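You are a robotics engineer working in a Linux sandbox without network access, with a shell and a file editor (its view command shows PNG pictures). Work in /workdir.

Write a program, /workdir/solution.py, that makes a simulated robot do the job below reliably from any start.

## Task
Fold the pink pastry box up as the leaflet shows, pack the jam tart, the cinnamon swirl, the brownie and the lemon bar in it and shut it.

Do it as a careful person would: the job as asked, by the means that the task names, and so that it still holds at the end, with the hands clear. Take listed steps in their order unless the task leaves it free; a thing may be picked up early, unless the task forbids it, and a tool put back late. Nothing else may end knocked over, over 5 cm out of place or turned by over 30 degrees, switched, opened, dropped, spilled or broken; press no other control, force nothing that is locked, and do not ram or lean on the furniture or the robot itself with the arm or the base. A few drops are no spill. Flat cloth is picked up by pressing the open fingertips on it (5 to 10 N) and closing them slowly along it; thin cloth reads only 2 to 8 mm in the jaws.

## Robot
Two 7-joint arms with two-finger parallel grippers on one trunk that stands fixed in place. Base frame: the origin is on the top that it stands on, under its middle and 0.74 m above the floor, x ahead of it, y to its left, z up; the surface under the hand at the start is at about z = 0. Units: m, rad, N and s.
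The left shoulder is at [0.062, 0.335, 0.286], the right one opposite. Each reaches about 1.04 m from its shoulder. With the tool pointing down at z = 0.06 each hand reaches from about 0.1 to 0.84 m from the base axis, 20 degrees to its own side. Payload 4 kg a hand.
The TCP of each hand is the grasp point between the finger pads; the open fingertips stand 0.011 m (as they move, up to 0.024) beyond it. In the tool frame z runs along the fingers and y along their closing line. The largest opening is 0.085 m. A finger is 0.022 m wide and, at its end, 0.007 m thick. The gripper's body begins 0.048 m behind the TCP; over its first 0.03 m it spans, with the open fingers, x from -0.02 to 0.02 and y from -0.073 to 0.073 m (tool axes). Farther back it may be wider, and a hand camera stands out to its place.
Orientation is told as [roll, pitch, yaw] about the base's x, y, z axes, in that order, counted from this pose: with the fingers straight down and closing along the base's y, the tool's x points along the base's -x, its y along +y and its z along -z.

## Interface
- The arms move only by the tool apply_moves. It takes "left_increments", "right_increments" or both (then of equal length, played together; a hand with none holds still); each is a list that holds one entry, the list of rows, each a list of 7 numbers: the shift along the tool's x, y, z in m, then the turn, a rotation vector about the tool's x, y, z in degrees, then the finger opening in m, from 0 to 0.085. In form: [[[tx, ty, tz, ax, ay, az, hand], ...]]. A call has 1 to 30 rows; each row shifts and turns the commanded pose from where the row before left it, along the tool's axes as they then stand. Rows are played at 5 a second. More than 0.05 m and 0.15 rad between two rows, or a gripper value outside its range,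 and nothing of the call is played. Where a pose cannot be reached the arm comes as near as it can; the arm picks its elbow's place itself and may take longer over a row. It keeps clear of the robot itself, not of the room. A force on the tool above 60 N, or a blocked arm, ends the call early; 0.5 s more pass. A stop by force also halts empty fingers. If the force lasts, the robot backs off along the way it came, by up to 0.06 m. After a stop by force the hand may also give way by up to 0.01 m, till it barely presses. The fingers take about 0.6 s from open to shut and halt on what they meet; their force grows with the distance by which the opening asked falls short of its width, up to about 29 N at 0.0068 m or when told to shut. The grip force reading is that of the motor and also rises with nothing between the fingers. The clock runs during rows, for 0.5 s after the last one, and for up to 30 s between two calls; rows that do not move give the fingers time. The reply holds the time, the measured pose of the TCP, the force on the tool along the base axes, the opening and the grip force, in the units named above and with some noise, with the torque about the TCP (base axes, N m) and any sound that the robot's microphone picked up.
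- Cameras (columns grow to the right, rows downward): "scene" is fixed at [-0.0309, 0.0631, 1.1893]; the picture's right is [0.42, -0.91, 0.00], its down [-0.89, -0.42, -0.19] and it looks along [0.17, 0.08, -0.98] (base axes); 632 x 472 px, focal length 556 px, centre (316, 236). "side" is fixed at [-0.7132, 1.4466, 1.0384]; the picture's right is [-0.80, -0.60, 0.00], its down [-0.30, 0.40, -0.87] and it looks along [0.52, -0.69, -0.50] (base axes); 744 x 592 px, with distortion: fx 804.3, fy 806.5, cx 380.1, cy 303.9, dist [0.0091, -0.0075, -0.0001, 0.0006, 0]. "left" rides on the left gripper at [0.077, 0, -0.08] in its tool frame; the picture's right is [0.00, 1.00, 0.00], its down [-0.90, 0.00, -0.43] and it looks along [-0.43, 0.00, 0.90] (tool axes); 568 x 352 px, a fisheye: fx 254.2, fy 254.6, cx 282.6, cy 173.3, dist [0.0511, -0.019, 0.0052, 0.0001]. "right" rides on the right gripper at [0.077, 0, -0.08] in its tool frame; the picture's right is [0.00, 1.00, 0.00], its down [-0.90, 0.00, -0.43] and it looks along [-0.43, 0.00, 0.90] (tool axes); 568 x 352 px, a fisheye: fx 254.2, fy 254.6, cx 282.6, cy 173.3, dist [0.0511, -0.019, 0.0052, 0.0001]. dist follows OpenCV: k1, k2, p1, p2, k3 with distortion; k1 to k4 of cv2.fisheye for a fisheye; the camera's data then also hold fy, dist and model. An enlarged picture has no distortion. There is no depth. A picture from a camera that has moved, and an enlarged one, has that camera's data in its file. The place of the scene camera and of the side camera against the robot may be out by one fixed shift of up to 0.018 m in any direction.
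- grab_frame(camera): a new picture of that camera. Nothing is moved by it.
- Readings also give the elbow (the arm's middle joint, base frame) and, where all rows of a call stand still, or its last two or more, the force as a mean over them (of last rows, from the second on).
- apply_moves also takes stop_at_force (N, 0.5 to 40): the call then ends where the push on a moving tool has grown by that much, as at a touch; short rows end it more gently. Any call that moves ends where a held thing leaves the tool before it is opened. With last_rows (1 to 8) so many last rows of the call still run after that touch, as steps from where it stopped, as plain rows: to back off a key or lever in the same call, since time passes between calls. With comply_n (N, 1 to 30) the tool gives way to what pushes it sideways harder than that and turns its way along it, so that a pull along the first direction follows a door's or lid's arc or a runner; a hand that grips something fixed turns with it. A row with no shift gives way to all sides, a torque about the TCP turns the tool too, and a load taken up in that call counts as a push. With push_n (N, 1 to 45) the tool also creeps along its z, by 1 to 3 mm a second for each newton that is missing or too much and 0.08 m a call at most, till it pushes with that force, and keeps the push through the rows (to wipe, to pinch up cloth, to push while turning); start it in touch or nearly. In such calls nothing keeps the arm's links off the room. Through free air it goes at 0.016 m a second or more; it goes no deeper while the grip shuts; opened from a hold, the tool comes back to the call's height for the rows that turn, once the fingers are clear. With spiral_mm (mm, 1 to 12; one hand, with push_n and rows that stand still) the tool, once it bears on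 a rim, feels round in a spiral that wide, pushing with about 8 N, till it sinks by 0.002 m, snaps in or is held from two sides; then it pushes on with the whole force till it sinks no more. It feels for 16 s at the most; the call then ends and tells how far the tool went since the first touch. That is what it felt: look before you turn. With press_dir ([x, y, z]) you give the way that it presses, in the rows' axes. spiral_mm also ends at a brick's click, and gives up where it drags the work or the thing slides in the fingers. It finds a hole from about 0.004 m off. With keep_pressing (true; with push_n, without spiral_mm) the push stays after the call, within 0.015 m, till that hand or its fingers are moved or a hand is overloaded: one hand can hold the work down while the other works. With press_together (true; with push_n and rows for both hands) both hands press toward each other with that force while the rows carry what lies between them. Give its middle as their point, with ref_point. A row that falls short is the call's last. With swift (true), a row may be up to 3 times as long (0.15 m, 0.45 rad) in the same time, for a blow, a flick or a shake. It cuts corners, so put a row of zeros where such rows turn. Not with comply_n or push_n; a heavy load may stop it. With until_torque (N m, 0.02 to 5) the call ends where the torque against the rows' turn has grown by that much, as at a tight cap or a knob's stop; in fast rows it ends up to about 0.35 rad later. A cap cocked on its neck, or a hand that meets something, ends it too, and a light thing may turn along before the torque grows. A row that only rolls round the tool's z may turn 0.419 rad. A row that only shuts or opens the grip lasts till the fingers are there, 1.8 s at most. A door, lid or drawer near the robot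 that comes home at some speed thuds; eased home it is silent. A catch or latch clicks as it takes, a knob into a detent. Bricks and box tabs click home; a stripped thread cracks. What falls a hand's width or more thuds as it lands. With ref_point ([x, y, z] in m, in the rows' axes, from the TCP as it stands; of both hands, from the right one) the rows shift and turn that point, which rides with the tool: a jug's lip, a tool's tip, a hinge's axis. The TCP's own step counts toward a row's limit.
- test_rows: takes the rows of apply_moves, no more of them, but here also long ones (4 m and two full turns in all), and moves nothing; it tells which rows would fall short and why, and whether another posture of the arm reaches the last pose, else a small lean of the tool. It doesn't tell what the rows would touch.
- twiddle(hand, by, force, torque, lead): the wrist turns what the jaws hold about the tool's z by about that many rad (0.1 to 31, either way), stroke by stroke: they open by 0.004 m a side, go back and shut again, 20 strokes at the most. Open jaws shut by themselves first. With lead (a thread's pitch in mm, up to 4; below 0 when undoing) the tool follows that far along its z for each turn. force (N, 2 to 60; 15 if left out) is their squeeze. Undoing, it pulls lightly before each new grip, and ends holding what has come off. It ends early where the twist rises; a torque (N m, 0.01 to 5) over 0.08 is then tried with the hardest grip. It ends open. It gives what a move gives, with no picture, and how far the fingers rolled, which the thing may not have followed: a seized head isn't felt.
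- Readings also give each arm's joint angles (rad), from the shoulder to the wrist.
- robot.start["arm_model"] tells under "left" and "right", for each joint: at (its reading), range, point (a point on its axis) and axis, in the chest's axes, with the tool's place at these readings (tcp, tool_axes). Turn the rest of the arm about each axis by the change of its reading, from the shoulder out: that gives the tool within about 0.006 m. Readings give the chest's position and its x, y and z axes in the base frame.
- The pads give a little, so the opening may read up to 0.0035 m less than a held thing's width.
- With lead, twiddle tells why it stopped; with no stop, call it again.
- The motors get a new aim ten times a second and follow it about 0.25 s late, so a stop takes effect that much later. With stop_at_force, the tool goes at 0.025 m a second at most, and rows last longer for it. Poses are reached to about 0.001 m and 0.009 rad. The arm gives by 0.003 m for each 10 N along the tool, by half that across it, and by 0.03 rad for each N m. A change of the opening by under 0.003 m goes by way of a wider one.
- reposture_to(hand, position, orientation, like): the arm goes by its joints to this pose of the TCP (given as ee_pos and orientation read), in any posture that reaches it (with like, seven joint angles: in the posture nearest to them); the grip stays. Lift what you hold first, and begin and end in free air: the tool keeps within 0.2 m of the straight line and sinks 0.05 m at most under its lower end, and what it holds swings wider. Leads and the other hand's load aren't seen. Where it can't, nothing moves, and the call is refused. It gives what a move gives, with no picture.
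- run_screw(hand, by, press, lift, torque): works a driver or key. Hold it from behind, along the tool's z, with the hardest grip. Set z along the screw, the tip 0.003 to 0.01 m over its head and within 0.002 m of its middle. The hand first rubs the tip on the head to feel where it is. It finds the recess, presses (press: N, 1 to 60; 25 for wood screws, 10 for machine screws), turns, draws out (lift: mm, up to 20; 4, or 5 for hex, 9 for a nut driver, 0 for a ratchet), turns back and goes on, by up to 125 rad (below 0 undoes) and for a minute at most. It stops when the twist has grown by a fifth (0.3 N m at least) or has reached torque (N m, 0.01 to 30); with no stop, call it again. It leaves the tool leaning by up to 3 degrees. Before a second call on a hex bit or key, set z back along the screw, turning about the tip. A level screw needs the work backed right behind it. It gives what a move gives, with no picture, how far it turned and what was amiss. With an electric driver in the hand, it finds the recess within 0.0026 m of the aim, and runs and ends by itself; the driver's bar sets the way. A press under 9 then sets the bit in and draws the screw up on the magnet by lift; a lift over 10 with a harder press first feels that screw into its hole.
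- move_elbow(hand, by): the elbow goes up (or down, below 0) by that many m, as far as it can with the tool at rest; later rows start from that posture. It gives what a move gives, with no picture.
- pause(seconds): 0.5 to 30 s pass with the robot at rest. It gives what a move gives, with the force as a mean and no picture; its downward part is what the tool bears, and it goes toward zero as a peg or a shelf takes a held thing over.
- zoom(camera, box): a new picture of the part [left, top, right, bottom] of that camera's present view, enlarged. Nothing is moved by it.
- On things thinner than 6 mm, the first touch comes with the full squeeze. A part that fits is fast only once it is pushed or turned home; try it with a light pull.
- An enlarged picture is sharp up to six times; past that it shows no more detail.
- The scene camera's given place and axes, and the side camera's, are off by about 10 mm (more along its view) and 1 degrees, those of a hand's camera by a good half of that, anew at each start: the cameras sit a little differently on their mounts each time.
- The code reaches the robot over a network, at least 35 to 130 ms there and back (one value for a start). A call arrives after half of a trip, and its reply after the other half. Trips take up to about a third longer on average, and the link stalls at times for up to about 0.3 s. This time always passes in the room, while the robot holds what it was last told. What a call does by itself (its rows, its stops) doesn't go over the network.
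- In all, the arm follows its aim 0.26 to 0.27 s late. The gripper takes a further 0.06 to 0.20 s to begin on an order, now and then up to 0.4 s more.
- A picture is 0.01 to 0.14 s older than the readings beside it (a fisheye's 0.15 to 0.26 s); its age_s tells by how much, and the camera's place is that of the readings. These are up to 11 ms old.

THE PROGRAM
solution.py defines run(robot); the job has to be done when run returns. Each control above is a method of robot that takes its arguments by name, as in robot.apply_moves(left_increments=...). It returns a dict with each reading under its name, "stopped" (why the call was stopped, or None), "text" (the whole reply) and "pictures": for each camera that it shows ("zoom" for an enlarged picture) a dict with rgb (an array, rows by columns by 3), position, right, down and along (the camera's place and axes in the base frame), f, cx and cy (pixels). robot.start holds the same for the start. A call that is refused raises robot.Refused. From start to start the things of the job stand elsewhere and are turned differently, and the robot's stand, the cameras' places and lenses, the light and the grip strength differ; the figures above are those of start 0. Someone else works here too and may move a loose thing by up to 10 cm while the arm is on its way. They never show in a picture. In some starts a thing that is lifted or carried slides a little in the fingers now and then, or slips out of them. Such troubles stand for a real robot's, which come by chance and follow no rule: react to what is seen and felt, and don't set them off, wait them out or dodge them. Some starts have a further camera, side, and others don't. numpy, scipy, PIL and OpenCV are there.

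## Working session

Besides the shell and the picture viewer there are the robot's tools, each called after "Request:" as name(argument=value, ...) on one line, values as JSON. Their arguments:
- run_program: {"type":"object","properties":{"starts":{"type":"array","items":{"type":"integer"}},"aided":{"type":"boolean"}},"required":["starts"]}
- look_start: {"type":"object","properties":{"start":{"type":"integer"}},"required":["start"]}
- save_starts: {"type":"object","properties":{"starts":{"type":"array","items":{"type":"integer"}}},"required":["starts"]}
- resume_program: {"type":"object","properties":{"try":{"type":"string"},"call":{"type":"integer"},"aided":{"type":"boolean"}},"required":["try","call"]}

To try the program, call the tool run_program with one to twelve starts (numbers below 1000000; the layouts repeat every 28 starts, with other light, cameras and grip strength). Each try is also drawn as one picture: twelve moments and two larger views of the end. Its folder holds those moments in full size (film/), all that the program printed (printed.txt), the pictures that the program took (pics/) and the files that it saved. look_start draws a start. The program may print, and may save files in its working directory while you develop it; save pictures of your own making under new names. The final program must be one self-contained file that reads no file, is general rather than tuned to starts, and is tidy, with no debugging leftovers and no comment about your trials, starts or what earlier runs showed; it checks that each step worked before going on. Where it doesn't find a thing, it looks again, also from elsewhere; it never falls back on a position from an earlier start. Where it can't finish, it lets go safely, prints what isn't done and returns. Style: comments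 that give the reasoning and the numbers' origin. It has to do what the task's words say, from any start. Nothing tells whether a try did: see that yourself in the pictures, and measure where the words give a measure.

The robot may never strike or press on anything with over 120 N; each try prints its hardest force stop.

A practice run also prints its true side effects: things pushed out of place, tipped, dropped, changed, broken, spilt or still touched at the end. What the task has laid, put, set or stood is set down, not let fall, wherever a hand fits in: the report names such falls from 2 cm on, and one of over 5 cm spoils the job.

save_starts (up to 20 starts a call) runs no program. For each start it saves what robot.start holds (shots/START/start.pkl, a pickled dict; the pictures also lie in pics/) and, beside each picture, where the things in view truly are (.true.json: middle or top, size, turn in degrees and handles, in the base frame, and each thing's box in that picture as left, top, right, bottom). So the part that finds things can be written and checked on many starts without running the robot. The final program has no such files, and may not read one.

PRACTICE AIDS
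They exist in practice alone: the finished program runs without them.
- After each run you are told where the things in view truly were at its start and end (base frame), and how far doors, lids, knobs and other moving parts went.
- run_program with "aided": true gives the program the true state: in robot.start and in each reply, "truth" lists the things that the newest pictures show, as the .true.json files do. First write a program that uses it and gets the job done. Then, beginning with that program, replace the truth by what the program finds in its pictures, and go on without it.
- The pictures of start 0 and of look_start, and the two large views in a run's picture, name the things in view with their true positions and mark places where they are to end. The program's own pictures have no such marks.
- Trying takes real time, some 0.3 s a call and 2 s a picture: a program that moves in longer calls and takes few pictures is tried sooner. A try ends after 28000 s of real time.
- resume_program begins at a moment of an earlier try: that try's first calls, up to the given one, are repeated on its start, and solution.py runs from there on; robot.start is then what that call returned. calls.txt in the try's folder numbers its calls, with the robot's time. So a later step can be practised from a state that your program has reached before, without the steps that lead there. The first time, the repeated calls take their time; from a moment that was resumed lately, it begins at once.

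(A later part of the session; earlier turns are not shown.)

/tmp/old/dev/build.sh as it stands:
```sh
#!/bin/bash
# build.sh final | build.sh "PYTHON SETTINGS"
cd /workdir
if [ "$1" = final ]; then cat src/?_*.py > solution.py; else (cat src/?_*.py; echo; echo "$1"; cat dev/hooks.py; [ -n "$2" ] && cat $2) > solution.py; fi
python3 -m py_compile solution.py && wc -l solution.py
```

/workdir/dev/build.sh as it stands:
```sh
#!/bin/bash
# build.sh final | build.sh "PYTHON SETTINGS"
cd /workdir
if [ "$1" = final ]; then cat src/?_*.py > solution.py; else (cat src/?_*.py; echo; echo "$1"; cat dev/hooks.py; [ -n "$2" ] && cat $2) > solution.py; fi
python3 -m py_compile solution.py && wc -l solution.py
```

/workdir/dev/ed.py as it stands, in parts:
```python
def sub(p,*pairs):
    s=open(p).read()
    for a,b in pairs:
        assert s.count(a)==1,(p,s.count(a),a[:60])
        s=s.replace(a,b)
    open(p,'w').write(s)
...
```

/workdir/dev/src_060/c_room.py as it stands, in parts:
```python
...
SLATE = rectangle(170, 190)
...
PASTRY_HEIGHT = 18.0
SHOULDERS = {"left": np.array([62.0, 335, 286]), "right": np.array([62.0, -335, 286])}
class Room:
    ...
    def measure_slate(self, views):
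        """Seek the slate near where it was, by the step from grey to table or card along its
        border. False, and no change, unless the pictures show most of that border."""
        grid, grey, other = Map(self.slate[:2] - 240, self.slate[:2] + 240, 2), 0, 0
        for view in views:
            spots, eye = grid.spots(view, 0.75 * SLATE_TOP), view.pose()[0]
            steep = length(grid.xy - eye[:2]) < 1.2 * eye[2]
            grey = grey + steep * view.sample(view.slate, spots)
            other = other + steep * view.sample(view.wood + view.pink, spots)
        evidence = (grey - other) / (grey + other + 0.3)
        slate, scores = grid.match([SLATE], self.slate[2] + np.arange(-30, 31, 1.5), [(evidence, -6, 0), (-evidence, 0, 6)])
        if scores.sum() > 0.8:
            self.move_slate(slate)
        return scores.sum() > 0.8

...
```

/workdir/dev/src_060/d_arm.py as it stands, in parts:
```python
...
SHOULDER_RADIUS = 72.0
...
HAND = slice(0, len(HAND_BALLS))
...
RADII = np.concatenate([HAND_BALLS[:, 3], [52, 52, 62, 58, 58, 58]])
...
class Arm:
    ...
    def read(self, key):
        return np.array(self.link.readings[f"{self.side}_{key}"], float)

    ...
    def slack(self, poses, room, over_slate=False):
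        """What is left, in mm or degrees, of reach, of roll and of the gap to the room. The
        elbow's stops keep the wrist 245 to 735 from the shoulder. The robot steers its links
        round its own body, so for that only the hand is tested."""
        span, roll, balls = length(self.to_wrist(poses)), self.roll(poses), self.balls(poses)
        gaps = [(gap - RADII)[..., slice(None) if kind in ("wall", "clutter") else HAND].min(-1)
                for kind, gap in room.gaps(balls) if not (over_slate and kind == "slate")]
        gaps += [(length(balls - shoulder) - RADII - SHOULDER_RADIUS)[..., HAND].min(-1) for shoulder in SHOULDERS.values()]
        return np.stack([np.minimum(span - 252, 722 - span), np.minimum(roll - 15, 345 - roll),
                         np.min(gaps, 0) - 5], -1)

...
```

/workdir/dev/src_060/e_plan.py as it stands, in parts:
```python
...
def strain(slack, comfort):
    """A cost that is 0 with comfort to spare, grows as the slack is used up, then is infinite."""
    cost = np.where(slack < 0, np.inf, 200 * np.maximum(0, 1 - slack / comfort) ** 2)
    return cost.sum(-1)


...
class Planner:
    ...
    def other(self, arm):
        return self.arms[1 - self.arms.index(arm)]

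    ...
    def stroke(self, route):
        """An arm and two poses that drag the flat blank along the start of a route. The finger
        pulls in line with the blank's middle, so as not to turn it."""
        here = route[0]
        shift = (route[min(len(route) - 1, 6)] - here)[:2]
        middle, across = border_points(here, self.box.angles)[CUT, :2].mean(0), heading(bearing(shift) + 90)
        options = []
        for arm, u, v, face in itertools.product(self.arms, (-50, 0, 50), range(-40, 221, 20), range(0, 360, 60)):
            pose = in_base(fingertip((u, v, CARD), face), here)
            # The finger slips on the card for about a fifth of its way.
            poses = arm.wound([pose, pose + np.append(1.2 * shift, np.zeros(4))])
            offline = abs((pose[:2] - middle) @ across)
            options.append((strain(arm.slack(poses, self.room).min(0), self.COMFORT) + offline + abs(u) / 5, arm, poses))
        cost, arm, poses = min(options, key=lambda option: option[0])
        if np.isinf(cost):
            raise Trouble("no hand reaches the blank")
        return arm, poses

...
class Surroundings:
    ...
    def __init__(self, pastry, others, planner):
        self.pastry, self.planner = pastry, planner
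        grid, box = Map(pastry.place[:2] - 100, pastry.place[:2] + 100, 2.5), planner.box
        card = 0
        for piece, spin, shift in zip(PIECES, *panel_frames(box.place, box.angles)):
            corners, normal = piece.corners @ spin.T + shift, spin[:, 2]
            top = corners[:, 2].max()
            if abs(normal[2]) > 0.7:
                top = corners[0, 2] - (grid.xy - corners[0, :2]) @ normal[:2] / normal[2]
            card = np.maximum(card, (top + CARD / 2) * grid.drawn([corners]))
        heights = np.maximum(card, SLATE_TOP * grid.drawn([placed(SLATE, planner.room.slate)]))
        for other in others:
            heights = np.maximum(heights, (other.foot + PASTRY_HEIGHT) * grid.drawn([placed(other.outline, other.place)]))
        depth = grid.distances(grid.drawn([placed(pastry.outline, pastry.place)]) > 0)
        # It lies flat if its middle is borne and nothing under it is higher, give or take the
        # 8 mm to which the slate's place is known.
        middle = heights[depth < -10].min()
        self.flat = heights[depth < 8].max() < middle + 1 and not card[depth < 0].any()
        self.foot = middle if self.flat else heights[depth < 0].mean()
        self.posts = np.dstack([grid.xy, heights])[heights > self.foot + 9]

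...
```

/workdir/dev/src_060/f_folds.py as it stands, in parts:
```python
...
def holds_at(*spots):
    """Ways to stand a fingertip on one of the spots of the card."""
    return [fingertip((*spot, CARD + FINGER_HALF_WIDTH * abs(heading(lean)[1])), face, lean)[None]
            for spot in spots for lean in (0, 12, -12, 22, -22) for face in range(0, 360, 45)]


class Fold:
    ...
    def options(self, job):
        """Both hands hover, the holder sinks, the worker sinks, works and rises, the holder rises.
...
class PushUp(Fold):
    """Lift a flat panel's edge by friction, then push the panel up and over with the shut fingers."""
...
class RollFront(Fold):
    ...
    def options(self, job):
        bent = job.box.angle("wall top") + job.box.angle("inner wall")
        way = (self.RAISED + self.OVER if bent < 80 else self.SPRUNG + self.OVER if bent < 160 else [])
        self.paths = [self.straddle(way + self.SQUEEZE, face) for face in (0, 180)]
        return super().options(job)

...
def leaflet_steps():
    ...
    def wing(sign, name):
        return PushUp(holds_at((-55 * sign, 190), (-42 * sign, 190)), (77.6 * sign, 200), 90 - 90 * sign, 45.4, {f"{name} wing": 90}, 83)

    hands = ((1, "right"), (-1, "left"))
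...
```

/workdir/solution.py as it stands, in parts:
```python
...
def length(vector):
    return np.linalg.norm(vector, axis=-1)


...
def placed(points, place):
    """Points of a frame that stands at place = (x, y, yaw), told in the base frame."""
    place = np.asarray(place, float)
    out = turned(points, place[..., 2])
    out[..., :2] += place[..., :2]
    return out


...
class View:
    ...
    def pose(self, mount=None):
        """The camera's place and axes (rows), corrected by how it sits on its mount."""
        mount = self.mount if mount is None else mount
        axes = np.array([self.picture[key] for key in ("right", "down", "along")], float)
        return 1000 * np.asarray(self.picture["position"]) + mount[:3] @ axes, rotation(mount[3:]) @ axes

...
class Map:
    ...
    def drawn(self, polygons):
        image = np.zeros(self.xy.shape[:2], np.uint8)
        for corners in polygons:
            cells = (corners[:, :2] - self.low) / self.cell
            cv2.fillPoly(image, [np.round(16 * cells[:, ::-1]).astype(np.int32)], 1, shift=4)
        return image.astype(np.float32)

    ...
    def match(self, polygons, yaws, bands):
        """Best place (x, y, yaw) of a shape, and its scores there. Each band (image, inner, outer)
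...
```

```bash
cd /workdir; cat > /tmp/e.py <<'EOF'
exec(open('dev/ed.py').read())
sub('src/c_room.py',
('''        slate, scores = grid.match([SLATE], self.slate[2] + np.arange(-30, 31, 1.5), [(evidence, -6, 0), (-evidence, 0, 6)])
''','''        yaws = self.slate[2] + np.arange(-30, 31, 1.5)
        slate, scores = grid.match([SLATE], yaws, [(evidence, -6, 0), (-evidence, 0, 6)])
'''))
sub('src/d_arm.py',
('''        gaps += [(length(balls - shoulder) - RADII - SHOULDER_RADIUS)[..., HAND].min(-1) for shoulder in SHOULDERS.values()]
''','''        gaps += [(length(balls - shoulder) - RADII - SHOULDER_RADIUS)[..., HAND].min(-1)
                 for shoulder in SHOULDERS.values()]
'''))
sub('src/e_plan.py',
('''            offline = abs((pose[:2] - middle) @ across)
            options.append((strain(arm.slack(poses, self.room).min(0), self.COMFORT) + offline + abs(u) / 5, arm, poses))
''','''            offline = abs((pose[:2] - middle) @ across) + abs(u) / 5
            options.append((strain(arm.slack(poses, self.room).min(0), self.COMFORT) + offline, arm, poses))
'''),
('''            heights = np.maximum(heights, (other.foot + PASTRY_HEIGHT) * grid.drawn([placed(other.outline, other.place)]))
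''','''            footprint = grid.drawn([placed(other.outline, other.place)])
            heights = np.maximum(heights, (other.foot + PASTRY_HEIGHT) * footprint)
'''))
sub('src/f_folds.py',
('''        return PushUp(holds_at((-55 * sign, 190), (-42 * sign, 190)), (77.6 * sign, 200), 90 - 90 * sign, 45.4, {f"{name} wing": 90}, 83)
''','''        holds = holds_at((-55 * sign, 190), (-42 * sign, 190))
        return PushUp(holds, (77.6 * sign, 200), 90 - 90 * sign, 45.4, {f"{name} wing": 90}, 83)
'''))
EOF
python3 /tmp/e.py; dev/build.sh final; awk 'length>120' solution.py; dev/build.sh "TRIES=6" dev/x_drop.py
```

```text
2142 solution.py
2426 solution.py
```

Request:
run_program(starts=[169,174,180,188], aided=true)

```text
start 169: the program ran to its end; ended at 1704 s after 722 calls; force stops 0; side effects: none; picture: runs/061_start169/film.png
truly, at the start (base frame, m): pink pastry box middle [0.118, -0.16, 0.001], turned 34.0 degrees; jam tart middle [0.264, -0.563, 0.017], turned 172.0 degrees; pink pastry box inside top [0.117, -0.159, 0.002], turned 34.0 degrees; cinnamon swirl middle [0.18, -0.555, 0.017], turned -148.0 degrees; brownie middle [0.248, -0.656, 0.017], turned 180.0 degrees; lemon bar middle [0.166, -0.646, 0.017], turned 92.0 degrees; pastry box leaflet middle [0.506, 0.181, 0.133], turned -87.0 degrees; pink pastry box right side middle [0.208, -0.1, 0.001], turned to -0.0 degrees (shut 90.0, open 0.0); pink pastry box right front ear middle [0.26, -0.179, 0.001], turned to -0.0 degrees (shut 90.0, open 0.0); pink pastry box right back ear middle [0.156, -0.023, 0.001], turned to 0.0 degrees (shut 90.0, open 0.0); serving slate middle [0.216, -0.604, 0.004], turned 172.0 degrees; pink pastry box right lid wing middle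 [0.096, 0.051, 0.001], turned to 0.0 degrees (shut 90.0, open 0.0); pink pastry box front wall middle [0.17, -0.239, 0.001], turned to -0.0 degrees (shut 90.0, open 0.0); pink pastry box wall top middle [0.186, -0.263, 0.001], turned to -0.0 degrees (shut 90.0, open 0.0); pink pastry box back wall middle [0.066, -0.082, 0.001], turned to -0.0 degrees (shut 90.0, open 0.0); pink pastry box inner wall middle [0.202, -0.287, 0.001], turned to -0.0 degrees (shut 90.0, open 0.0)
truly, at the end (base frame, m): pink pastry box middle [0.184, -0.131, 0.001], turned -91.0 degrees; jam tart middle [0.212, -0.164, 0.011], turned -57.0 degrees; pink pastry box inside top [0.185, -0.131, 0.002], turned -91.0 degrees; cinnamon swirl middle [0.219, -0.104, 0.011], turned -140.0 degrees; brownie middle [0.174, -0.087, 0.011], turned 73.0 degrees; lemon bar middle [0.169, -0.145, 0.011], turned -107.0 degrees; pink pastry box lid middle [0.19, -0.131, 0.053], turned to 94.3 degrees (shut 90.0, open 0.0); pink pastry box wall top middle [0.119, -0.129, 0.055], turned to 88.6 degrees (shut 90.0, open 0.0); pink pastry box back wall middle [0.252, -0.132, 0.028], turned to 87.9 degrees (shut 90.0, open 0.0); pink pastry box left back ear middle [0.25, -0.08, 0.028], turned to 90.1 degrees (shut 90.0, open 0.0); pink pastry box right lid wing middle [0.185, -0.208, 0.032], turned to 91.1 degrees (shut 90.0, open 0.0); pink pastry box left lid wing middle [0.189, -0.053, 0.032], turned to 89.1 degrees (shut 90.0, open 0.0); pink pastry box right side middle [0.182, -0.212, 0.028], turned to 89.8 degrees (shut 90.0, open 0.0); pink pastry box left side middle [0.186, -0.05, 0.028], turned to 89.7 degrees (shut 90.0, open 0.0); pink pastry box lid flap middle [0.125, -0.129, 0.027], turned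 to 85.6 degrees (shut 90.0, open 0.0); pink pastry box inner wall middle [0.122, -0.129, 0.029], turned to 90.6 degrees (shut 90.0, open 0.0)
truly, parts that move: pink pastry box right side turns from 90 (shut) to 0 (open) degrees: -0 at the start, -0 to 141.9 on the way, 89.8 at the end; pink pastry box right front ear turns from 90 (shut) to 0 (open) degrees: -0 at the start, -8.5 to 147.4 on the way, 89.6 at the end; pink pastry box right back ear turns from 90 (shut) to 0 (open) degrees: 0 at the start, -8.4 to 153.8 on the way, 90.1 at the end; pink pastry box right lid wing turns from 90 (shut) to 0 (open) degrees: 0 at the start, 0 to 154 on the way, 91.1 at the end; pink pastry box front wall turns from 90 (shut) to 0 (open) degrees: -0 at the start, -0.1 to 92.4 on the way, 89.5 at the end; pink pastry box wall top turns from 90 (shut) to 0 (open) degrees: -0 at the start, -0 to 99.8 on the way, 88.6 at the end; pink pastry box back wall turns from 90 (shut) to 0 (open) degrees: -0 at the start, -0.1 to 90.5 on the way, 87.9 at the end; pink pastry box inner wall turns from 90 (shut) to 0 (open) degrees: -0 at the start, -0 to 105.1 on the way, 90.6 at the end

start 174: the program ran to its end; ended at 1628 s after 735 calls; force stops 0; side effects: lemon bar was dropped, not set down; lemon bar was let fall 12 cm into its place; picture: runs/061_start174/film.png
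truly, at the start (base frame, m): pink pastry box middle [0.214, -0.008, 0.001], turned -92.0 degrees; jam tart middle [0.354, -0.252, 0.018], turned 130.0 degrees; pink pastry box inside top [0.215, -0.008, 0.002], turned -92.0 degrees; cinnamon swirl middle [0.297, -0.191, 0.019], turned 170.0 degrees; brownie middle [0.28, -0.311, 0.018], turned 138.0 degrees; lemon bar middle [0.226, -0.249, 0.018], turned 50.0 degrees; pink pastry box lid flap middle [0.485, -0.02, 0.001], turned to 0.0 degrees (shut 90.0, open 0.0); pink pastry box right lid wing middle [0.398, -0.114, 0.001], turned to -0.0 degrees (shut 90.0, open 0.0); pink pastry box lid middle [0.399, -0.016, 0.001], turned to 0.0 degrees (shut 90.0, open 0.0); pink pastry box left lid wing middle [0.406, 0.082, 0.001], turned to 0.0 degrees (shut 90.0, open 0.0); pink pastry box back wall middle [0.308, -0.012, 0.001], turned to 0.0 degrees (shut 90.0, open 0.0); pink pastry box right back ear middle [0.303, -0.12, 0.001], turned to -0.0 degrees (shut 90.0, open 0.0); pink pastry box left back ear middle [0.312, 0.096, 0.001], turned to 0.0 degrees (shut 90.0, open 0.0); serving slate middle [0.29, -0.251, 0.005], turned 130.0 degrees
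truly, at the end (base frame, m): pink pastry box middle [0.195, 0.102, 0.001], turned -101.0 degrees; jam tart middle [0.218, 0.061, 0.011], turned -107.0 degrees; pink pastry box inside top [0.196, 0.102, 0.002], turned -101.0 degrees; cinnamon swirl middle [0.231, 0.119, 0.011], turned -70.0 degrees; brownie middle [0.19, 0.145, 0.011], turned -116.0 degrees; lemon bar middle [0.177, 0.089, 0.011], turned 64.0 degrees; pink pastry box wall top middle [0.131, 0.115, 0.055], turned to 90.0 degrees (shut 90.0, open 0.0); pink pastry box front wall middle [0.129, 0.115, 0.028], turned to 89.5 degrees (shut 90.0, open 0.0); pink pastry box lid flap middle [0.138, 0.114, 0.03], turned to 86.9 degrees (shut 90.0, open 0.0); pink pastry box inner wall middle [0.134, 0.114, 0.028], turned to 89.3 degrees (shut 90.0, open 0.0); pink pastry box right front ear middle [0.121, 0.064, 0.028], turned to 89.6 degrees (shut 90.0, open 0.0); pink pastry box left front ear middle [0.142, 0.165, 0.028], turned to 89.6 degrees (shut 90.0, open 0.0); pink pastry box lid middle [0.201, 0.101, 0.054], turned to 93.0 degrees (shut 90.0, open 0.0); pink pastry box right lid wing middle [0.182, 0.025, 0.033], turned to 89.1 degrees (shut 90.0, open 0.0); pink pastry box right side middle [0.179, 0.022, 0.028], turned to 89.4 degrees (shut 90.0, open 0.0); pink pastry box left side middle [0.211, 0.181, 0.028], turned to 90.0 degrees (shut 90.0, open 0.0)
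truly, parts that move: pink pastry box lid flap turns from 90 (shut) to 0 (open) degrees: 0 at the start, -2.2 to 118.3 on the way, 86.9 at the end; pink pastry box right lid wing turns from 90 (shut) to 0 (open) degrees: -0 at the start, -0.1 to 151.7 on the way, 89.1 at the end; pink pastry box lid turns from 90 (shut) to 0 (open) degrees: 0 at the start, -0.7 to 93 on the way, 93 at the end; pink pastry box left lid wing turns from 90 (shut) to 0 (open) degrees: 0 at the start, 0 to 150.9 on the way, 88.5 at the end; pink pastry box back wall turns from 90 (shut) to 0 (open) degrees: 0 at the start, -0.5 to 90.5 on the way, 87.8 at the end; pink pastry box right back ear turns from 90 (shut) to 0 (open) degrees: -0 at the start, -17.2 to 154.3 on the way, 89.5 at the end; pink pastry box left back ear turns from 90 (shut) to 0 (open) degrees: 0 at the start, -14 to 150.1 on the way, 89.5 at the end; pink pastry box right side turns from 90 (shut) to 0 (open) degrees: -0.1 at the start, -0.1 to 145.4 on the way, 89.4 at the end

start 180: the program ran to its end; ended at 1463 s after 667 calls; force stops 0; side effects: jam tart was dropped, not set down; picture: runs/061_start180/film.png
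truly, at the start (base frame, m): pink pastry box middle [0.195, 0.081, 0.001], turned 40.0 degrees; jam tart middle [0.278, -0.342, 0.017], turned 50.0 degrees; pink pastry box inside top [0.194, 0.082, 0.002], turned 40.0 degrees; cinnamon swirl middle [0.33, -0.275, 0.017], turned 90.0 degrees; brownie middle [0.208, -0.279, 0.017], turned 58.0 degrees; lemon bar middle [0.26, -0.215, 0.017], turned -30.0 degrees; pink pastry box inner wall middle [0.293, -0.036, 0.001], turned to -0.0 degrees (shut 90.0, open 0.0); pink pastry box right front ear middle [0.338, 0.078, 0.001], turned to -0.0 degrees (shut 90.0, open 0.0); pink pastry box wall top middle [0.274, -0.013, 0.001], turned to -0.0 degrees (shut 90.0, open 0.0); pink pastry box front wall middle [0.256, 0.009, 0.001], turned to -0.0 degrees (shut 90.0, open 0.0); pink pastry box right side middle [0.278, 0.151, 0.001], turned to -0.0 degrees (shut 90.0, open 0.0); pink pastry box left front ear middle [0.173, -0.06, 0.001], turned to -0.0 degrees (shut 90.0, open 0.0); pink pastry box left side middle [0.112, 0.012, 0.001], turned to -0.0 degrees (shut 90.0, open 0.0); pink pastry box right back ear middle [0.218, 0.222, 0.001], turned to 0.0 degrees (shut 90.0, open 0.0); pink pastry box back wall middle [0.135, 0.154, 0.001], turned to -0.0 degrees (shut 90.0, open 0.0); serving slate middle [0.269, -0.279, 0.004], turned 50.0 degrees
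truly, at the end (base frame, m): pink pastry box middle [0.489, -0.195, 0.001], turned -9.0 degrees; jam tart middle [0.528, -0.174, 0.011], turned -37.0 degrees; pink pastry box inside top [0.489, -0.194, 0.002], turned -9.0 degrees; cinnamon swirl middle [0.468, -0.156, 0.011], turned 142.0 degrees; brownie middle [0.44, -0.199, 0.011], turned -25.0 degrees; lemon bar middle [0.496, -0.21, 0.011], turned -24.0 degrees; pink pastry box wall top middle [0.478, -0.259, 0.055], turned to 88.5 degrees (shut 90.0, open 0.0); pink pastry box lid flap middle [0.479, -0.253, 0.032], turned to 87.7 degrees (shut 90.0, open 0.0); pink pastry box front wall middle [0.478, -0.261, 0.028], turned to 89.5 degrees (shut 90.0, open 0.0); pink pastry box inner wall middle [0.479, -0.256, 0.029], turned to 90.7 degrees (shut 90.0, open 0.0); pink pastry box left front ear middle [0.427, -0.251, 0.028], turned to 89.6 degrees (shut 90.0, open 0.0); pink pastry box lid middle [0.49, -0.189, 0.055], turned to 92.1 degrees (shut 90.0, open 0.0); pink pastry box right front ear middle [0.53, -0.267, 0.028], turned to 89.6 degrees (shut 90.0, open 0.0); pink pastry box left lid wing middle [0.412, -0.18, 0.035], turned to 89.0 degrees (shut 90.0, open 0.0); pink pastry box left side middle [0.409, -0.182, 0.028], turned to 89.7 degrees (shut 90.0, open 0.0); pink pastry box left back ear middle [0.448, -0.122, 0.028], turned to 89.5 degrees (shut 90.0, open 0.0)
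truly, parts that move: pink pastry box inner wall turns from 90 (shut) to 0 (open) degrees: -0 at the start, -0 to 100.3 on the way, 90.7 at the end; pink pastry box right front ear turns from 90 (shut) to 0 (open) degrees: -0 at the start, -17.1 to 144.9 on the way, 89.6 at the end; pink pastry box wall top turns from 90 (shut) to 0 (open) degrees: -0 at the start, -0 to 100.8 on the way, 88.5 at the end; pink pastry box front wall turns from 90 (shut) to 0 (open) degrees: -0 at the start, -0.1 to 90.8 on the way, 89.5 at the end; pink pastry box right side turns from 90 (shut) to 0 (open) degrees: -0 at the start, -0 to 145.3 on the way, 89.2 at the end; pink pastry box left front ear turns from 90 (shut) to 0 (open) degrees: -0 at the start, -13.6 to 142.6 on the way, 89.6 at the end; pink pastry box left side turns from 90 (shut) to 0 (open) degrees: -0 at the start, -0 to 144.4 on the way, 89.7 at the end; pink pastry box right back ear turns from 90 (shut) to 0 (open) degrees: 0 at the start, -17 to 150.6 on the way, 89.5 at the end

start 188: the program ran to its end; ended at 1518 s after 684 calls; force stops 0; side effects: none; picture: runs/061_start188/film.png
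truly, at the start (base frame, m): pink pastry box middle [0.266, 0.205, 0.001], turned -134.0 degrees; jam tart middle [0.248, -0.104, 0.017], turned 140.0 degrees; pink pastry box inside top [0.267, 0.204, 0.002], turned -134.0 degrees; cinnamon swirl middle [0.181, -0.054, 0.017], turned -180.0 degrees; brownie middle [0.187, -0.175, 0.017], turned 148.0 degrees; lemon bar middle [0.122, -0.124, 0.017], turned 60.0 degrees; pink pastry box left lid wing middle [0.47, 0.145, 0.001], turned to 0.0 degrees (shut 90.0, open 0.0); pink pastry box left back ear middle [0.409, 0.218, 0.001], turned to 0.0 degrees (shut 90.0, open 0.0); pink pastry box lid middle [0.4, 0.077, 0.001], turned to 0.0 degrees (shut 90.0, open 0.0); pink pastry box back wall middle [0.334, 0.14, 0.001], turned to -0.0 degrees (shut 90.0, open 0.0); pink pastry box left side middle [0.341, 0.283, 0.001], turned to -0.0 degrees (shut 90.0, open 0.0); pink pastry box lid flap middle [0.462, 0.017, 0.001], turned to 0.0 degrees (shut 90.0, open 0.0); pink pastry box right lid wing middle [0.334, 0.004, 0.001], turned to 0.0 degrees (shut 90.0, open 0.0); pink pastry box right back ear middle [0.259, 0.062, 0.001], turned to 0.0 degrees (shut 90.0, open 0.0); pink pastry box left front ear middle [0.273, 0.348, 0.001], turned to -0.0 degrees (shut 90.0, open 0.0); pink pastry box right side middle [0.192, 0.127, 0.001], turned to -0.0 degrees (shut 90.0, open 0.0)
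truly, at the end (base frame, m): pink pastry box middle [0.423, 0.093, 0.001], turned -163.0 degrees; jam tart middle [0.399, 0.053, 0.011], turned -160.0 degrees; pink pastry box inside top [0.423, 0.092, 0.002], turned -163.0 degrees; cinnamon swirl middle [0.456, 0.072, 0.011], turned -66.0 degrees; brownie middle [0.465, 0.118, 0.011], turned -177.0 degrees; lemon bar middle [0.407, 0.103, 0.011], turned -178.0 degrees; pink pastry box wall top middle [0.403, 0.155, 0.055], turned to 89.6 degrees (shut 90.0, open 0.0); pink pastry box lid flap middle [0.405, 0.149, 0.031], turned to 87.3 degrees (shut 90.0, open 0.0); pink pastry box front wall middle [0.403, 0.157, 0.028], turned to 89.5 degrees (shut 90.0, open 0.0); pink pastry box inner wall middle [0.404, 0.152, 0.028], turned to 89.7 degrees (shut 90.0, open 0.0); pink pastry box left front ear middle [0.453, 0.17, 0.028], turned to 89.6 degrees (shut 90.0, open 0.0); pink pastry box lid middle [0.424, 0.088, 0.055], turned to 92.5 degrees (shut 90.0, open 0.0); pink pastry box left lid wing middle [0.498, 0.114, 0.034], turned to 88.7 degrees (shut 90.0, open 0.0); pink pastry box right lid wing middle [0.349, 0.068, 0.034], turned to 88.9 degrees (shut 90.0, open 0.0); pink pastry box left side middle [0.5, 0.117, 0.028], turned to 89.8 degrees (shut 90.0, open 0.0); pink pastry box right side middle [0.345, 0.069, 0.028], turned to 89.4 degrees (shut 90.0, open 0.0)
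truly, parts that move: pink pastry box left lid wing turns from 90 (shut) to 0 (open) degrees: 0 at the start, 0 to 150.2 on the way, 88.7 at the end; pink pastry box left back ear turns from 90 (shut) to 0 (open) degrees: 0 at the start, -16.5 to 152.7 on the way, 89.5 at the end; pink pastry box lid turns from 90 (shut) to 0 (open) degrees: 0 at the start, -0.8 to 92.5 on the way, 92.5 at the end; pink pastry box back wall turns from 90 (shut) to 0 (open) degrees: -0 at the start, -0.1 to 90.5 on the way, 87.8 at the end; pink pastry box left side turns from 90 (shut) to 0 (open) degrees: -0 at the start, -0 to 145.2 on the way, 89.8 at the end; pink pastry box lid flap turns from 90 (shut) to 0 (open) degrees: 0 at the start, -2.2 to 118.1 on the way, 87.3 at the end; pink pastry box right lid wing turns from 90 (shut) to 0 (open) degrees: 0 at the start, 0 to 150.4 on the way, 88.9 at the end; pink pastry box right back ear turns from 90 (shut) to 0 (open) degrees: 0 at the start, -13.5 to 156.9 on the way, 89.5 at the end
```

```bash
cd /workdir; for d in runs/061*; do echo "--- $d"; grep -E "DROP|PRINT|lie |choose (back wall)|Error" $d/log.txt | grep -v "test drop" | cut -c1-140; done
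```

```text
--- runs/061_start169
[774 #312] choose back wall r [0. 0.] hold [-25.  -5.  90.  12.] [ 163.7 -106.3  -31.9] -> [ 143.7 -166.3 -101.9] (11.4s)
[814 #324] choose back wall r [180.   0.] hold [-3.5 -3.5 45.  12. ] [ 143.9 -167.9  -81.5] -> stay (0.1s)
[1114 #453] DROP lid brownie [ 332.3 -151.9]
[1125 #460]    lie brownie False 2.7
[1125 #460]    lie brownie False 2.7
[1125 #460]    lie brownie False 2.7
[1171 #480]    lie brownie True 0.0
[1171 #480]    lie brownie True 0.0
[1255 #515] PRINT While trying to pack the pastries: the lemon bar is not between the fingers.
[1283 #529] DROP edge lemon bar [ 231.1 -501.3]
[1292 #536]    lie lemon bar False 2.9
[1292 #536]    lie lemon bar False 2.4
[1292 #536]    lie lemon bar False 2.4
[1330 #556]    lie lemon bar True 0.0
[1330 #556]    lie lemon bar True 0.0
[1393 #584] DROP in cinnamon swirl [205.7 -74. ]
[1403 #591]    lie cinnamon swirl False 1.6
[1403 #591]    lie cinnamon swirl False 1.5
[1403 #591]    lie cinnamon swirl False 1.5
[1445 #608]    lie cinnamon swirl True 0.0
[1445 #608]    lie cinnamon swirl True 0.0
[1513 #638] DROP beside jam tart [ 306.8 -223.1]
[1531 #645]    lie jam tart False 0.0
[1531 #645]    lie jam tart False 0.0
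[1531 #645]    lie jam tart False 0.0
[1578 #664]    lie jam tart True 0.0
[1578 #664]    lie jam tart True 0.0
[1700 #720] PRINT The box is folded, packed and shut.
--- runs/061_start174
[729 #314] choose back wall r [0. 0.] hold [-3.5 -3.5 45.  12. ] [ 375.    64.9 -151.1] -> stay (0.2s)
[1056 #464] DROP lid brownie [393.9 -64.2]
[1067 #471]    lie brownie False 3.4
[1067 #471]    lie brownie False 3.4
[1067 #471]    lie brownie False 3.4
[1110 #491]    lie brownie True 0.0
[1110 #491]    lie brownie True 0.0
[1177 #521] DROP in lemon bar [240.   -7.1]
[1189 #528]    lie lemon bar False 2.0
[1189 #528]    lie lemon bar False 2.0
[1189 #528]    lie lemon bar False 2.0
[1204 #532] PRINT While trying to pack the pastries: the left hand met something.
[1213 #538]    lie lemon bar False 2.0
[1213 #538]    lie lemon bar False 2.0
[1213 #538]    lie lemon bar False 2.0
[1252 #556]    lie lemon bar True 0.0
[1252 #556]    lie lemon bar True 0.0
[1268 #563] PRINT While trying to pack the pastries: the lemon bar is not between the fingers.
[1283 #569]    lie lemon bar True 0.0
[1283 #569]    lie lemon bar True 0.0
[1283 #569]    lie lemon bar True 0.0
[1380 #612] DROP beside cinnamon swirl [ 383.3 -113.5]
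[1390 #619]    lie cinnamon swirl True 0.0
[1390 #619]    lie cinnamon swirl True 0.0
[1390 #619]    lie cinnamon swirl False 0.0
[1433 #645] DROP edge jam tart [ 215.8 -205.9]
[1450 #653]    lie jam tart False 0.3
[1450 #653]    lie jam tart False 0.3
[1450 #653]    lie jam tart False 0.3
[1490 #670]    lie jam tart True 0.0
[1490 #670]    lie jam tart True 0.0
[1624 #733] PRINT The box is folded, packed and shut.
--- runs/061_start180
[680 #293] choose back wall l [180.   0.] hold [-28.5  -3.5  45.   12. ] [502.7  -5.7  79.9] -> stay (0.1s)
[954 #418] DROP edge brownie [ 328.4 -209.3]
[968 #426]    lie brownie False 1.7
[968 #426]    lie brownie False 1.9
[968 #426]    lie brownie False 1.9
[1008 #447]    lie brownie True 0.0
[1008 #447]    lie brownie True 0.0
[1058 #473] DROP beside lemon bar [298.7 -86. ]
[1070 #481]    lie lemon bar True 0.0
[1070 #481]    lie lemon bar True 0.0
[1070 #481]    lie lemon bar True 0.0
[1142 #515] DROP lid cinnamon swirl [326.1  36.5]
[1153 #522]    lie cinnamon swirl False 2.1
[1153 #522]    lie cinnamon swirl False 2.1
[1153 #522]    lie cinnamon swirl False 2.1
[1184 #539]    lie cinnamon swirl True 0.0
[1184 #539]    lie cinnamon swirl True 0.0
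[1205 #548] PRINT While trying to pack the pastries: the cinnamon swirl is not between the fingers.
[1213 #554]    lie cinnamon swirl True 0.0
[1213 #554]    lie cinnamon swirl True 0.0
[1213 #554]    lie cinnamon swirl True 0.0
[1269 #582] DROP in jam tart [489.2  40.2]
[1278 #589]    lie jam tart False 1.9
[1278 #589] choose back wall l [0. 0.] hold [ -0.  -77.7  90.   12. ] [505.5  -4.3  79.8] -> [465.5 -64.3  29.8] (5.8s)
[1300 #598] choose back wall l [0. 0.] hold [ -0.  -77.7  90.   12. ] [464.5 -65.8  30.2] -> stay (0.0s)
[1450 #665] PRINT The box is folded, packed and shut.
--- runs/061_start188
[654 #285] choose back wall r [0. 0.] hold [-3.5 -3.5 45.  12. ] [ 395.2    8.7 -154.6] -> stay (0.1s)
[991 #432] DROP lid brownie [406.2 -49.8]
[1002 #439]    lie brownie False 2.8
[1002 #439]    lie brownie False 2.8
[1002 #439]    lie brownie False 2.8
[1040 #456]    lie brownie True 0.0
[1040 #456]    lie brownie True 0.0
[1092 #482] DROP in lemon bar [268.6  39.8]
[1102 #489]    lie lemon bar False 1.9
[1102 #489]    lie lemon bar False 1.9
[1102 #489]    lie lemon bar False 1.9
[1155 #512]    lie lemon bar True 0.0
[1155 #512]    lie lemon bar True 0.0
[1219 #542] DROP beside cinnamon swirl [205.2  -5.5]
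[1234 #549]    lie cinnamon swirl False 2.2
[1234 #549]    lie cinnamon swirl False 2.2
[1234 #549]    lie cinnamon swirl False 2.2
[1275 #569]    lie cinnamon swirl True 0.0
[1275 #569]    lie cinnamon swirl True 0.0
[1326 #595] DROP edge jam tart [249.8 -33. ]
[1339 #602]    lie jam tart False 2.8
[1339 #602]    lie jam tart False 2.3
[1339 #602]    lie jam tart False 2.3
[1382 #623]    lie jam tart True 0.0
[1382 #623]    lie jam tart True 0.0
[1513 #682] PRINT The box is folded, packed and shut.
```

```bash
cd /workdir; for d in runs/061*; do echo "--- $d"; grep -B4 -A3 "not between" $d/log.txt | cut -c1-150; done; cp -r src dev/src_061; dev/build.sh final
```

```text
--- runs/061_start169
[1244 #509] choose take [ 166.  -644.    39.8   90.     0.    34. ] r [-15.   0.] hold None [ 206.   -27.1 -121.7] -> stay (0.0s)
[1246 #511]   locate lemon bar True err [0. 0. 1.] true [ 166. -646.   92.] 0.017 0
[1250 #512]    MOVED lemon bar [ 166. -646.   17.] -> [ 241. -636.   17.] 92.0 0
[1253 #513]    MOVED lemon bar [ 241. -636.   17.] -> [ 257. -634.   17.] 91.0 0
[1255 #515] PRINT While trying to pack the pastries: the lemon bar is not between the fingers.
[1261 #519]   INSPECT l err [-1.   0.2 -0.5] | Lbe=92 B=13 Fl=67 | 
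[1265 #521]   locate lemon bar True err [-2. -1. -1.] true [ 257. -634.   91.] 0.017 0
[1265 #521]   locate lemon bar True err [ 0.  0. -1.] true [ 257. -634.   91.] 0.017 0
--- runs/061_start174
[1252 #556]    lie lemon bar True 0.0
[1252 #556] choose take [ 142.6 -121.3   33.8   48.     0.    34. ] l [-15.   0.] hold None [ 238.8   41.  -120.6] -> stay (0.0s)
[1260 #559]   locate lemon bar True err [ 1.6 -1.3  0. ] true [ 141. -120.   48.] 0.009 0
[1266 #561]    MOVED lemon bar [ 141. -120.    9.] -> [187. -87.   9.] 48.0 0
[1268 #563] PRINT While trying to pack the pastries: the lemon bar is not between the fingers.
[1277 #567]   INSPECT l err [ 0.4 -0.3  0.2] | Rbe=84 Lbe=88 B=10 Fl=68 | 
[1283 #569]   locate lemon bar True err [ 0.6 -3.3  0. ] true [187. -87.  48.] 0.009 0
[1283 #569]    lie lemon bar True 0.0
--- runs/061_start180
[1184 #539]    lie cinnamon swirl True 0.0
[1184 #539] choose take [339.9 199.7  31.6   0.    0.   50. ] r [100.   0.] hold None [505.2  -4.5  79.8] -> stay (0.0s)
[1198 #544]   locate cinnamon swirl True err [-0.1 -0.3  0. ] true [340. 201.  91.] 0.009 0
[1202 #546]    MOVED cinnamon swirl [340. 201.   9.] -> [409. 151.   9.] 91.0 0
[1205 #548] PRINT While trying to pack the pastries: the cinnamon swirl is not between the fingers.
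[1210 #552]   INSPECT r err [ 0.1 -0.1 -0.1] | T=88 Fl=69 | 
[1213 #554]   locate cinnamon swirl True err [-2.1  0.7  0. ] true [409. 151.  91.] 0.009 0
[1213 #554]    lie cinnamon swirl True 0.0
--- runs/061_start188
2142 solution.py
```

Request:
run_program(starts=[197,198,201,202,205,206,207,209,210,211,219,223], aided=false)

```text
start 197: the program ran to its end; ended at 1443 s after 618 calls; force stops 0; side effects: none; picture: runs/062_start197/film.png
truly, at the start (base frame, m): pink pastry box middle [0.118, -0.16, 0.001], turned 34.0 degrees; jam tart middle [0.264, -0.563, 0.017], turned 172.0 degrees; pink pastry box inside top [0.117, -0.159, 0.002], turned 34.0 degrees; cinnamon swirl middle [0.18, -0.555, 0.017], turned -148.0 degrees; brownie middle [0.248, -0.656, 0.017], turned 180.0 degrees; lemon bar middle [0.166, -0.646, 0.017], turned 92.0 degrees; serving slate middle [0.216, -0.604, 0.004], turned 172.0 degrees; pastry box leaflet middle [0.506, 0.181, 0.133], turned -87.0 degrees; pink pastry box right front ear middle [0.26, -0.179, 0.001], turned to -0.0 degrees (shut 90.0, open 0.0)
truly, at the end (base frame, m): pink pastry box middle [0.186, -0.149, 0.001], turned -88.0 degrees; jam tart middle [0.217, -0.182, 0.011], turned -72.0 degrees; pink pastry box inside top [0.187, -0.149, 0.002], turned -88.0 degrees; cinnamon swirl middle [0.22, -0.123, 0.011], turned 164.0 degrees; brownie middle [0.173, -0.111, 0.011], turned 77.0 degrees; lemon bar middle [0.172, -0.166, 0.011], turned -103.0 degrees; pink pastry box lid middle [0.192, -0.148, 0.054], turned to 93.0 degrees (shut 90.0, open 0.0); pink pastry box wall top middle [0.121, -0.151, 0.055], turned to 90.2 degrees (shut 90.0, open 0.0); pink pastry box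 left lid wing middle [0.186, -0.071, 0.033], turned to 89.0 degrees (shut 90.0, open 0.0); pink pastry box left side middle [0.183, -0.068, 0.028], turned to 90.1 degrees (shut 90.0, open 0.0); pink pastry box left front ear middle [0.119, -0.099, 0.028], turned to 89.6 degrees (shut 90.0, open 0.0); pink pastry box lid flap middle [0.127, -0.151, 0.03], turned to 86.8 degrees (shut 90.0, open 0.0); pink pastry box inner wall middle [0.124, -0.151, 0.028], turned to 89.1 degrees (shut 90.0, open 0.0); pink pastry box front wall middle [0.119, -0.151, 0.028], turned to 89.5 degrees (shut 90.0, open 0.0); pink pastry box left back ear middle [0.249, -0.094, 0.028], turned to 89.5 degrees (shut 90.0, open 0.0); pink pastry box back wall middle [0.254, -0.146, 0.028], turned to 87.8 degrees (shut 90.0, open 0.0)
truly, parts that move: pink pastry box right front ear turns from 90 (shut) to 0 (open) degrees: -0 at the start, -11.1 to 143.2 on the way, 89.6 at the end; pink pastry box inner wall turns from 90 (shut) to 0 (open) degrees: -0 at the start, -0 to 96.4 on the way, 89.1 at the end; pink pastry box wall top turns from 90 (shut) to 0 (open) degrees: -0 at the start, -0 to 102.6 on the way, 90.2 at the end; pink pastry box front wall turns from 90 (shut) to 0 (open) degrees: -0 at the start, -0.1 to 90.7 on the way, 89.5 at the end; pink pastry box left front ear turns from 90 (shut) to 0 (open) degrees: -0 at the start, -23 to 146.1 on the way, 89.6 at the end; pink pastry box right back ear turns from 90 (shut) to 0 (open) degrees: 0 at the start, -11.1 to 152.2 on the way, 89.5 at the end; pink pastry box right lid wing turns from 90 (shut) to 0 (open) degrees: 0 at the start, 0 to 152.5 on the way, 89.8 at the end; pink pastry box right side turns from 90 (shut)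 to 0 (open) degrees: -0 at the start, -0 to 143.2 on the way, 89.9 at the end
The box is folded, packed and shut.

start 198: the program ran to its end; ended at 1276 s after 562 calls; force stops 0; side effects: none; picture: runs/062_start198/film.png
truly, at the start (base frame, m): pink pastry box middle [0.302, -0.317, 0.001], turned -97.0 degrees; jam tart middle [0.162, -0.609, 0.017], turned -85.0 degrees; pink pastry box inside top [0.303, -0.317, 0.002], turned -97.0 degrees; cinnamon swirl middle [0.174, -0.692, 0.017], turned -45.0 degrees; brownie middle [0.256, -0.602, 0.017], turned -77.0 degrees; lemon bar middle [0.266, -0.684, 0.017], turned -165.0 degrees; pastry box leaflet middle [0.472, 0.173, 0.133], turned -88.0 degrees; pink pastry box left side middle [0.315, -0.21, 0.001], turned to -0.0 degrees (shut 90.0, open 0.0); pink pastry box left back ear middle [0.407, -0.221, 0.001], turned to 0.0 degrees (shut 90.0, open 0.0); pink pastry box left front ear middle [0.221, -0.199, 0.001], turned to -0.0 degrees (shut 90.0, open 0.0); serving slate middle [0.214, -0.646, 0.004], turned -85.0 degrees; pink pastry box left lid wing middle [0.5, -0.242, 0.001], turned to 0.0 degrees (shut 90.0, open 0.0); pink pastry box back wall middle [0.395, -0.328, 0.001], turned to -0.0 degrees (shut 90.0, open 0.0); pink pastry box front wall middle [0.208, -0.306, 0.001], turned to -0.0 degrees (shut 90.0, open 0.0); pink pastry box lid middle [0.485, -0.339, 0.001], turned to 0.0 degrees (shut 90.0, open 0.0); pink pastry box wall top middle [0.179, -0.302, 0.001], turned to -0.0 degrees (shut 90.0, open 0.0)
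truly, at the end (base frame, m): pink pastry box middle [0.19, -0.153, 0.001], turned -96.0 degrees; jam tart middle [0.215, -0.187, 0.011], turned -137.0 degrees; pink pastry box inside top [0.192, -0.153, 0.002], turned -96.0 degrees; cinnamon swirl middle [0.224, -0.13, 0.011], turned -41.0 degrees; pink pastry box wall top middle [0.126, -0.146, 0.055], turned to 89.6 degrees (shut 90.0, open 0.0); pink pastry box lid middle [0.196, -0.153, 0.054], turned to 93.4 degrees (shut 90.0, open 0.0); pink pastry box left front ear middle [0.131, -0.094, 0.028], turned to 89.6 degrees (shut 90.0, open 0.0); pink pastry box left lid wing middle [0.201, -0.075, 0.033], turned to 88.2 degrees (shut 90.0, open 0.0); pink pastry box left side middle [0.198, -0.072, 0.028], turned to 89.8 degrees (shut 90.0, open 0.0); pink pastry box lid flap middle [0.132, -0.147, 0.029], turned to 86.5 degrees (shut 90.0, open 0.0); pink pastry box inner wall middle [0.128, -0.146, 0.028], turned to 89.6 degrees (shut 90.0, open 0.0); pink pastry box front wall middle [0.123, -0.146, 0.028], turned to 89.5 degrees (shut 90.0, open 0.0); pink pastry box left back ear middle [0.26, -0.107, 0.028], turned to 89.5 degrees (shut 90.0, open 0.0); pink pastry box right front ear middle [0.121, -0.198, 0.028], turned to 89.6 degrees (shut 90.0, open 0.0); pink pastry box back wall middle [0.258, -0.159, 0.028], turned to 87.8 degrees (shut 90.0, open 0.0); pink pastry box right lid wing middle [0.185, -0.23, 0.033], turned to 89.1 degrees (shut 90.0, open 0.0)
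truly, parts that move: pink pastry box left side turns from 90 (shut) to 0 (open) degrees: -0 at the start, -0 to 145.2 on the way, 89.8 at the end; pink pastry box left back ear turns from 90 (shut) to 0 (open) degrees: 0 at the start, -15 to 152.9 on the way, 89.5 at the end; pink pastry box left front ear turns from 90 (shut) to 0 (open) degrees: -0 at the start, -15.3 to 143.4 on the way, 89.6 at the end; pink pastry box left lid wing turns from 90 (shut) to 0 (open) degrees: 0 at the start, 0 to 149.7 on the way, 88.2 at the end; pink pastry box back wall turns from 90 (shut) to 0 (open) degrees: -0 at the start, -0.3 to 90.5 on the way, 87.8 at the end; pink pastry box front wall turns from 90 (shut) to 0 (open) degrees: -0 at the start, -0.1 to 90.5 on the way, 89.5 at the end; pink pastry box lid turns from 90 (shut) to 0 (open) degrees: 0 at the start, -0.8 to 93.6 on the way, 93.4 at the end; pink pastry box wall top turns from 90 (shut) to 0 (open) degrees: -0 at the start, -0 to 101.8 on the way, 89.6 at the end
The box is folded, packed and shut.

start 201: the program ran to its end; ended at 1260 s after 572 calls; force stops 0; side effects: none; picture: runs/062_start201/film.png
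truly, at the start (base frame, m): pink pastry box middle [0.15, 0.088, 0.001], turned -96.0 degrees; jam tart middle [0.218, -0.304, 0.017], turned -82.0 degrees; pink pastry box inside top [0.152, 0.088, 0.002], turned -96.0 degrees; cinnamon swirl middle [0.233, -0.387, 0.017], turned -42.0 degrees; brownie middle [0.311, -0.294, 0.017], turned -74.0 degrees; lemon bar middle [0.324, -0.376, 0.017], turned -162.0 degrees; pink pastry box lid flap middle [0.42, 0.059, 0.001], turned to 0.0 degrees (shut 90.0, open 0.0); pink pastry box right lid wing middle [0.327, -0.029, 0.001], turned to 0.0 degrees (shut 90.0, open 0.0); pink pastry box lid middle [0.334, 0.068, 0.001], turned to 0.0 degrees (shut 90.0, open 0.0); serving slate middle [0.271, -0.339, 0.004], turned -82.0 degrees; pink pastry box left lid wing middle [0.348, 0.166, 0.001], turned to 0.0 degrees (shut 90.0, open 0.0); pink pastry box right back ear middle [0.232, -0.029, 0.001], turned to 0.0 degrees (shut 90.0, open 0.0); pink pastry box back wall middle [0.244, 0.078, 0.001], turned to -0.0 degrees (shut 90.0, open 0.0)
truly, at the end (base frame, m): pink pastry box middle [0.487, -0.067, 0.001], turned 176.0 degrees; jam tart middle [0.453, -0.095, 0.011], turned 57.0 degrees; pink pastry box inside top [0.487, -0.068, 0.002], turned 176.0 degrees; cinnamon swirl middle [0.511, -0.101, 0.011], turned -46.0 degrees; brownie middle [0.528, -0.058, 0.011], turned -19.0 degrees; lemon bar middle [0.471, -0.052, 0.011], turned 159.0 degrees; pink pastry box wall top middle [0.492, -0.002, 0.055], turned to 90.0 degrees (shut 90.0, open 0.0); pink pastry box front wall middle [0.492, 0.0, 0.028], turned to 89.5 degrees (shut 90.0, open 0.0); pink pastry box lid flap middle [0.491, -0.008, 0.031],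 turned to 87.1 degrees (shut 90.0, open 0.0); pink pastry box inner wall middle [0.492, -0.005, 0.028], turned to 89.2 degrees (shut 90.0, open 0.0); pink pastry box right front ear middle [0.44, 0.002, 0.028], turned to 89.6 degrees (shut 90.0, open 0.0); pink pastry box left front ear middle [0.544, -0.006, 0.028], turned to 89.6 degrees (shut 90.0, open 0.0); pink pastry box lid middle [0.487, -0.072, 0.054], turned to 92.7 degrees (shut 90.0, open 0.0); pink pastry box right lid wing middle [0.409, -0.064, 0.034], turned to 88.7 degrees (shut 90.0, open 0.0); pink pastry box right side middle [0.406, -0.061, 0.028], turned to 90.0 degrees (shut 90.0, open 0.0); pink pastry box left lid wing middle [0.565, -0.075, 0.034], turned to 88.3 degrees (shut 90.0, open 0.0)
truly, parts that move: pink pastry box lid flap turns from 90 (shut) to 0 (open) degrees: 0 at the start, -1.2 to 116.8 on the way, 87.1 at the end; pink pastry box right lid wing turns from 90 (shut) to 0 (open) degrees: 0 at the start, 0 to 151.1 on the way, 88.7 at the end; pink pastry box lid turns from 90 (shut) to 0 (open) degrees: 0 at the start, -0.6 to 92.8 on the way, 92.7 at the end; pink pastry box left lid wing turns from 90 (shut) to 0 (open) degrees: 0 at the start, 0 to 150.1 on the way, 88.3 at the end; pink pastry box right back ear turns from 90 (shut) to 0 (open) degrees: 0 at the start, -19.1 to 150.8 on the way, 89.5 at the end; pink pastry box back wall turns from 90 (shut) to 0 (open) degrees: -0 at the start, -0.3 to 90.5 on the way, 87.8 at the end; pink pastry box left back ear turns from 90 (shut) to 0 (open) degrees: 0 at the start, -13 to 155 on the way, 89.5 at the end; pink pastry box left side turns from 90 (shut) to 0 (open) degrees: -0 at the start, -0 to 144.2 on the way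, 89.3 at the end
While trying to put up the sides: the left hand met something.
The box is folded, packed and shut.

start 202: the program ran to its end; ended at 1288 s after 590 calls; force stops 0; side effects: none; picture: runs/062_start202/film.png
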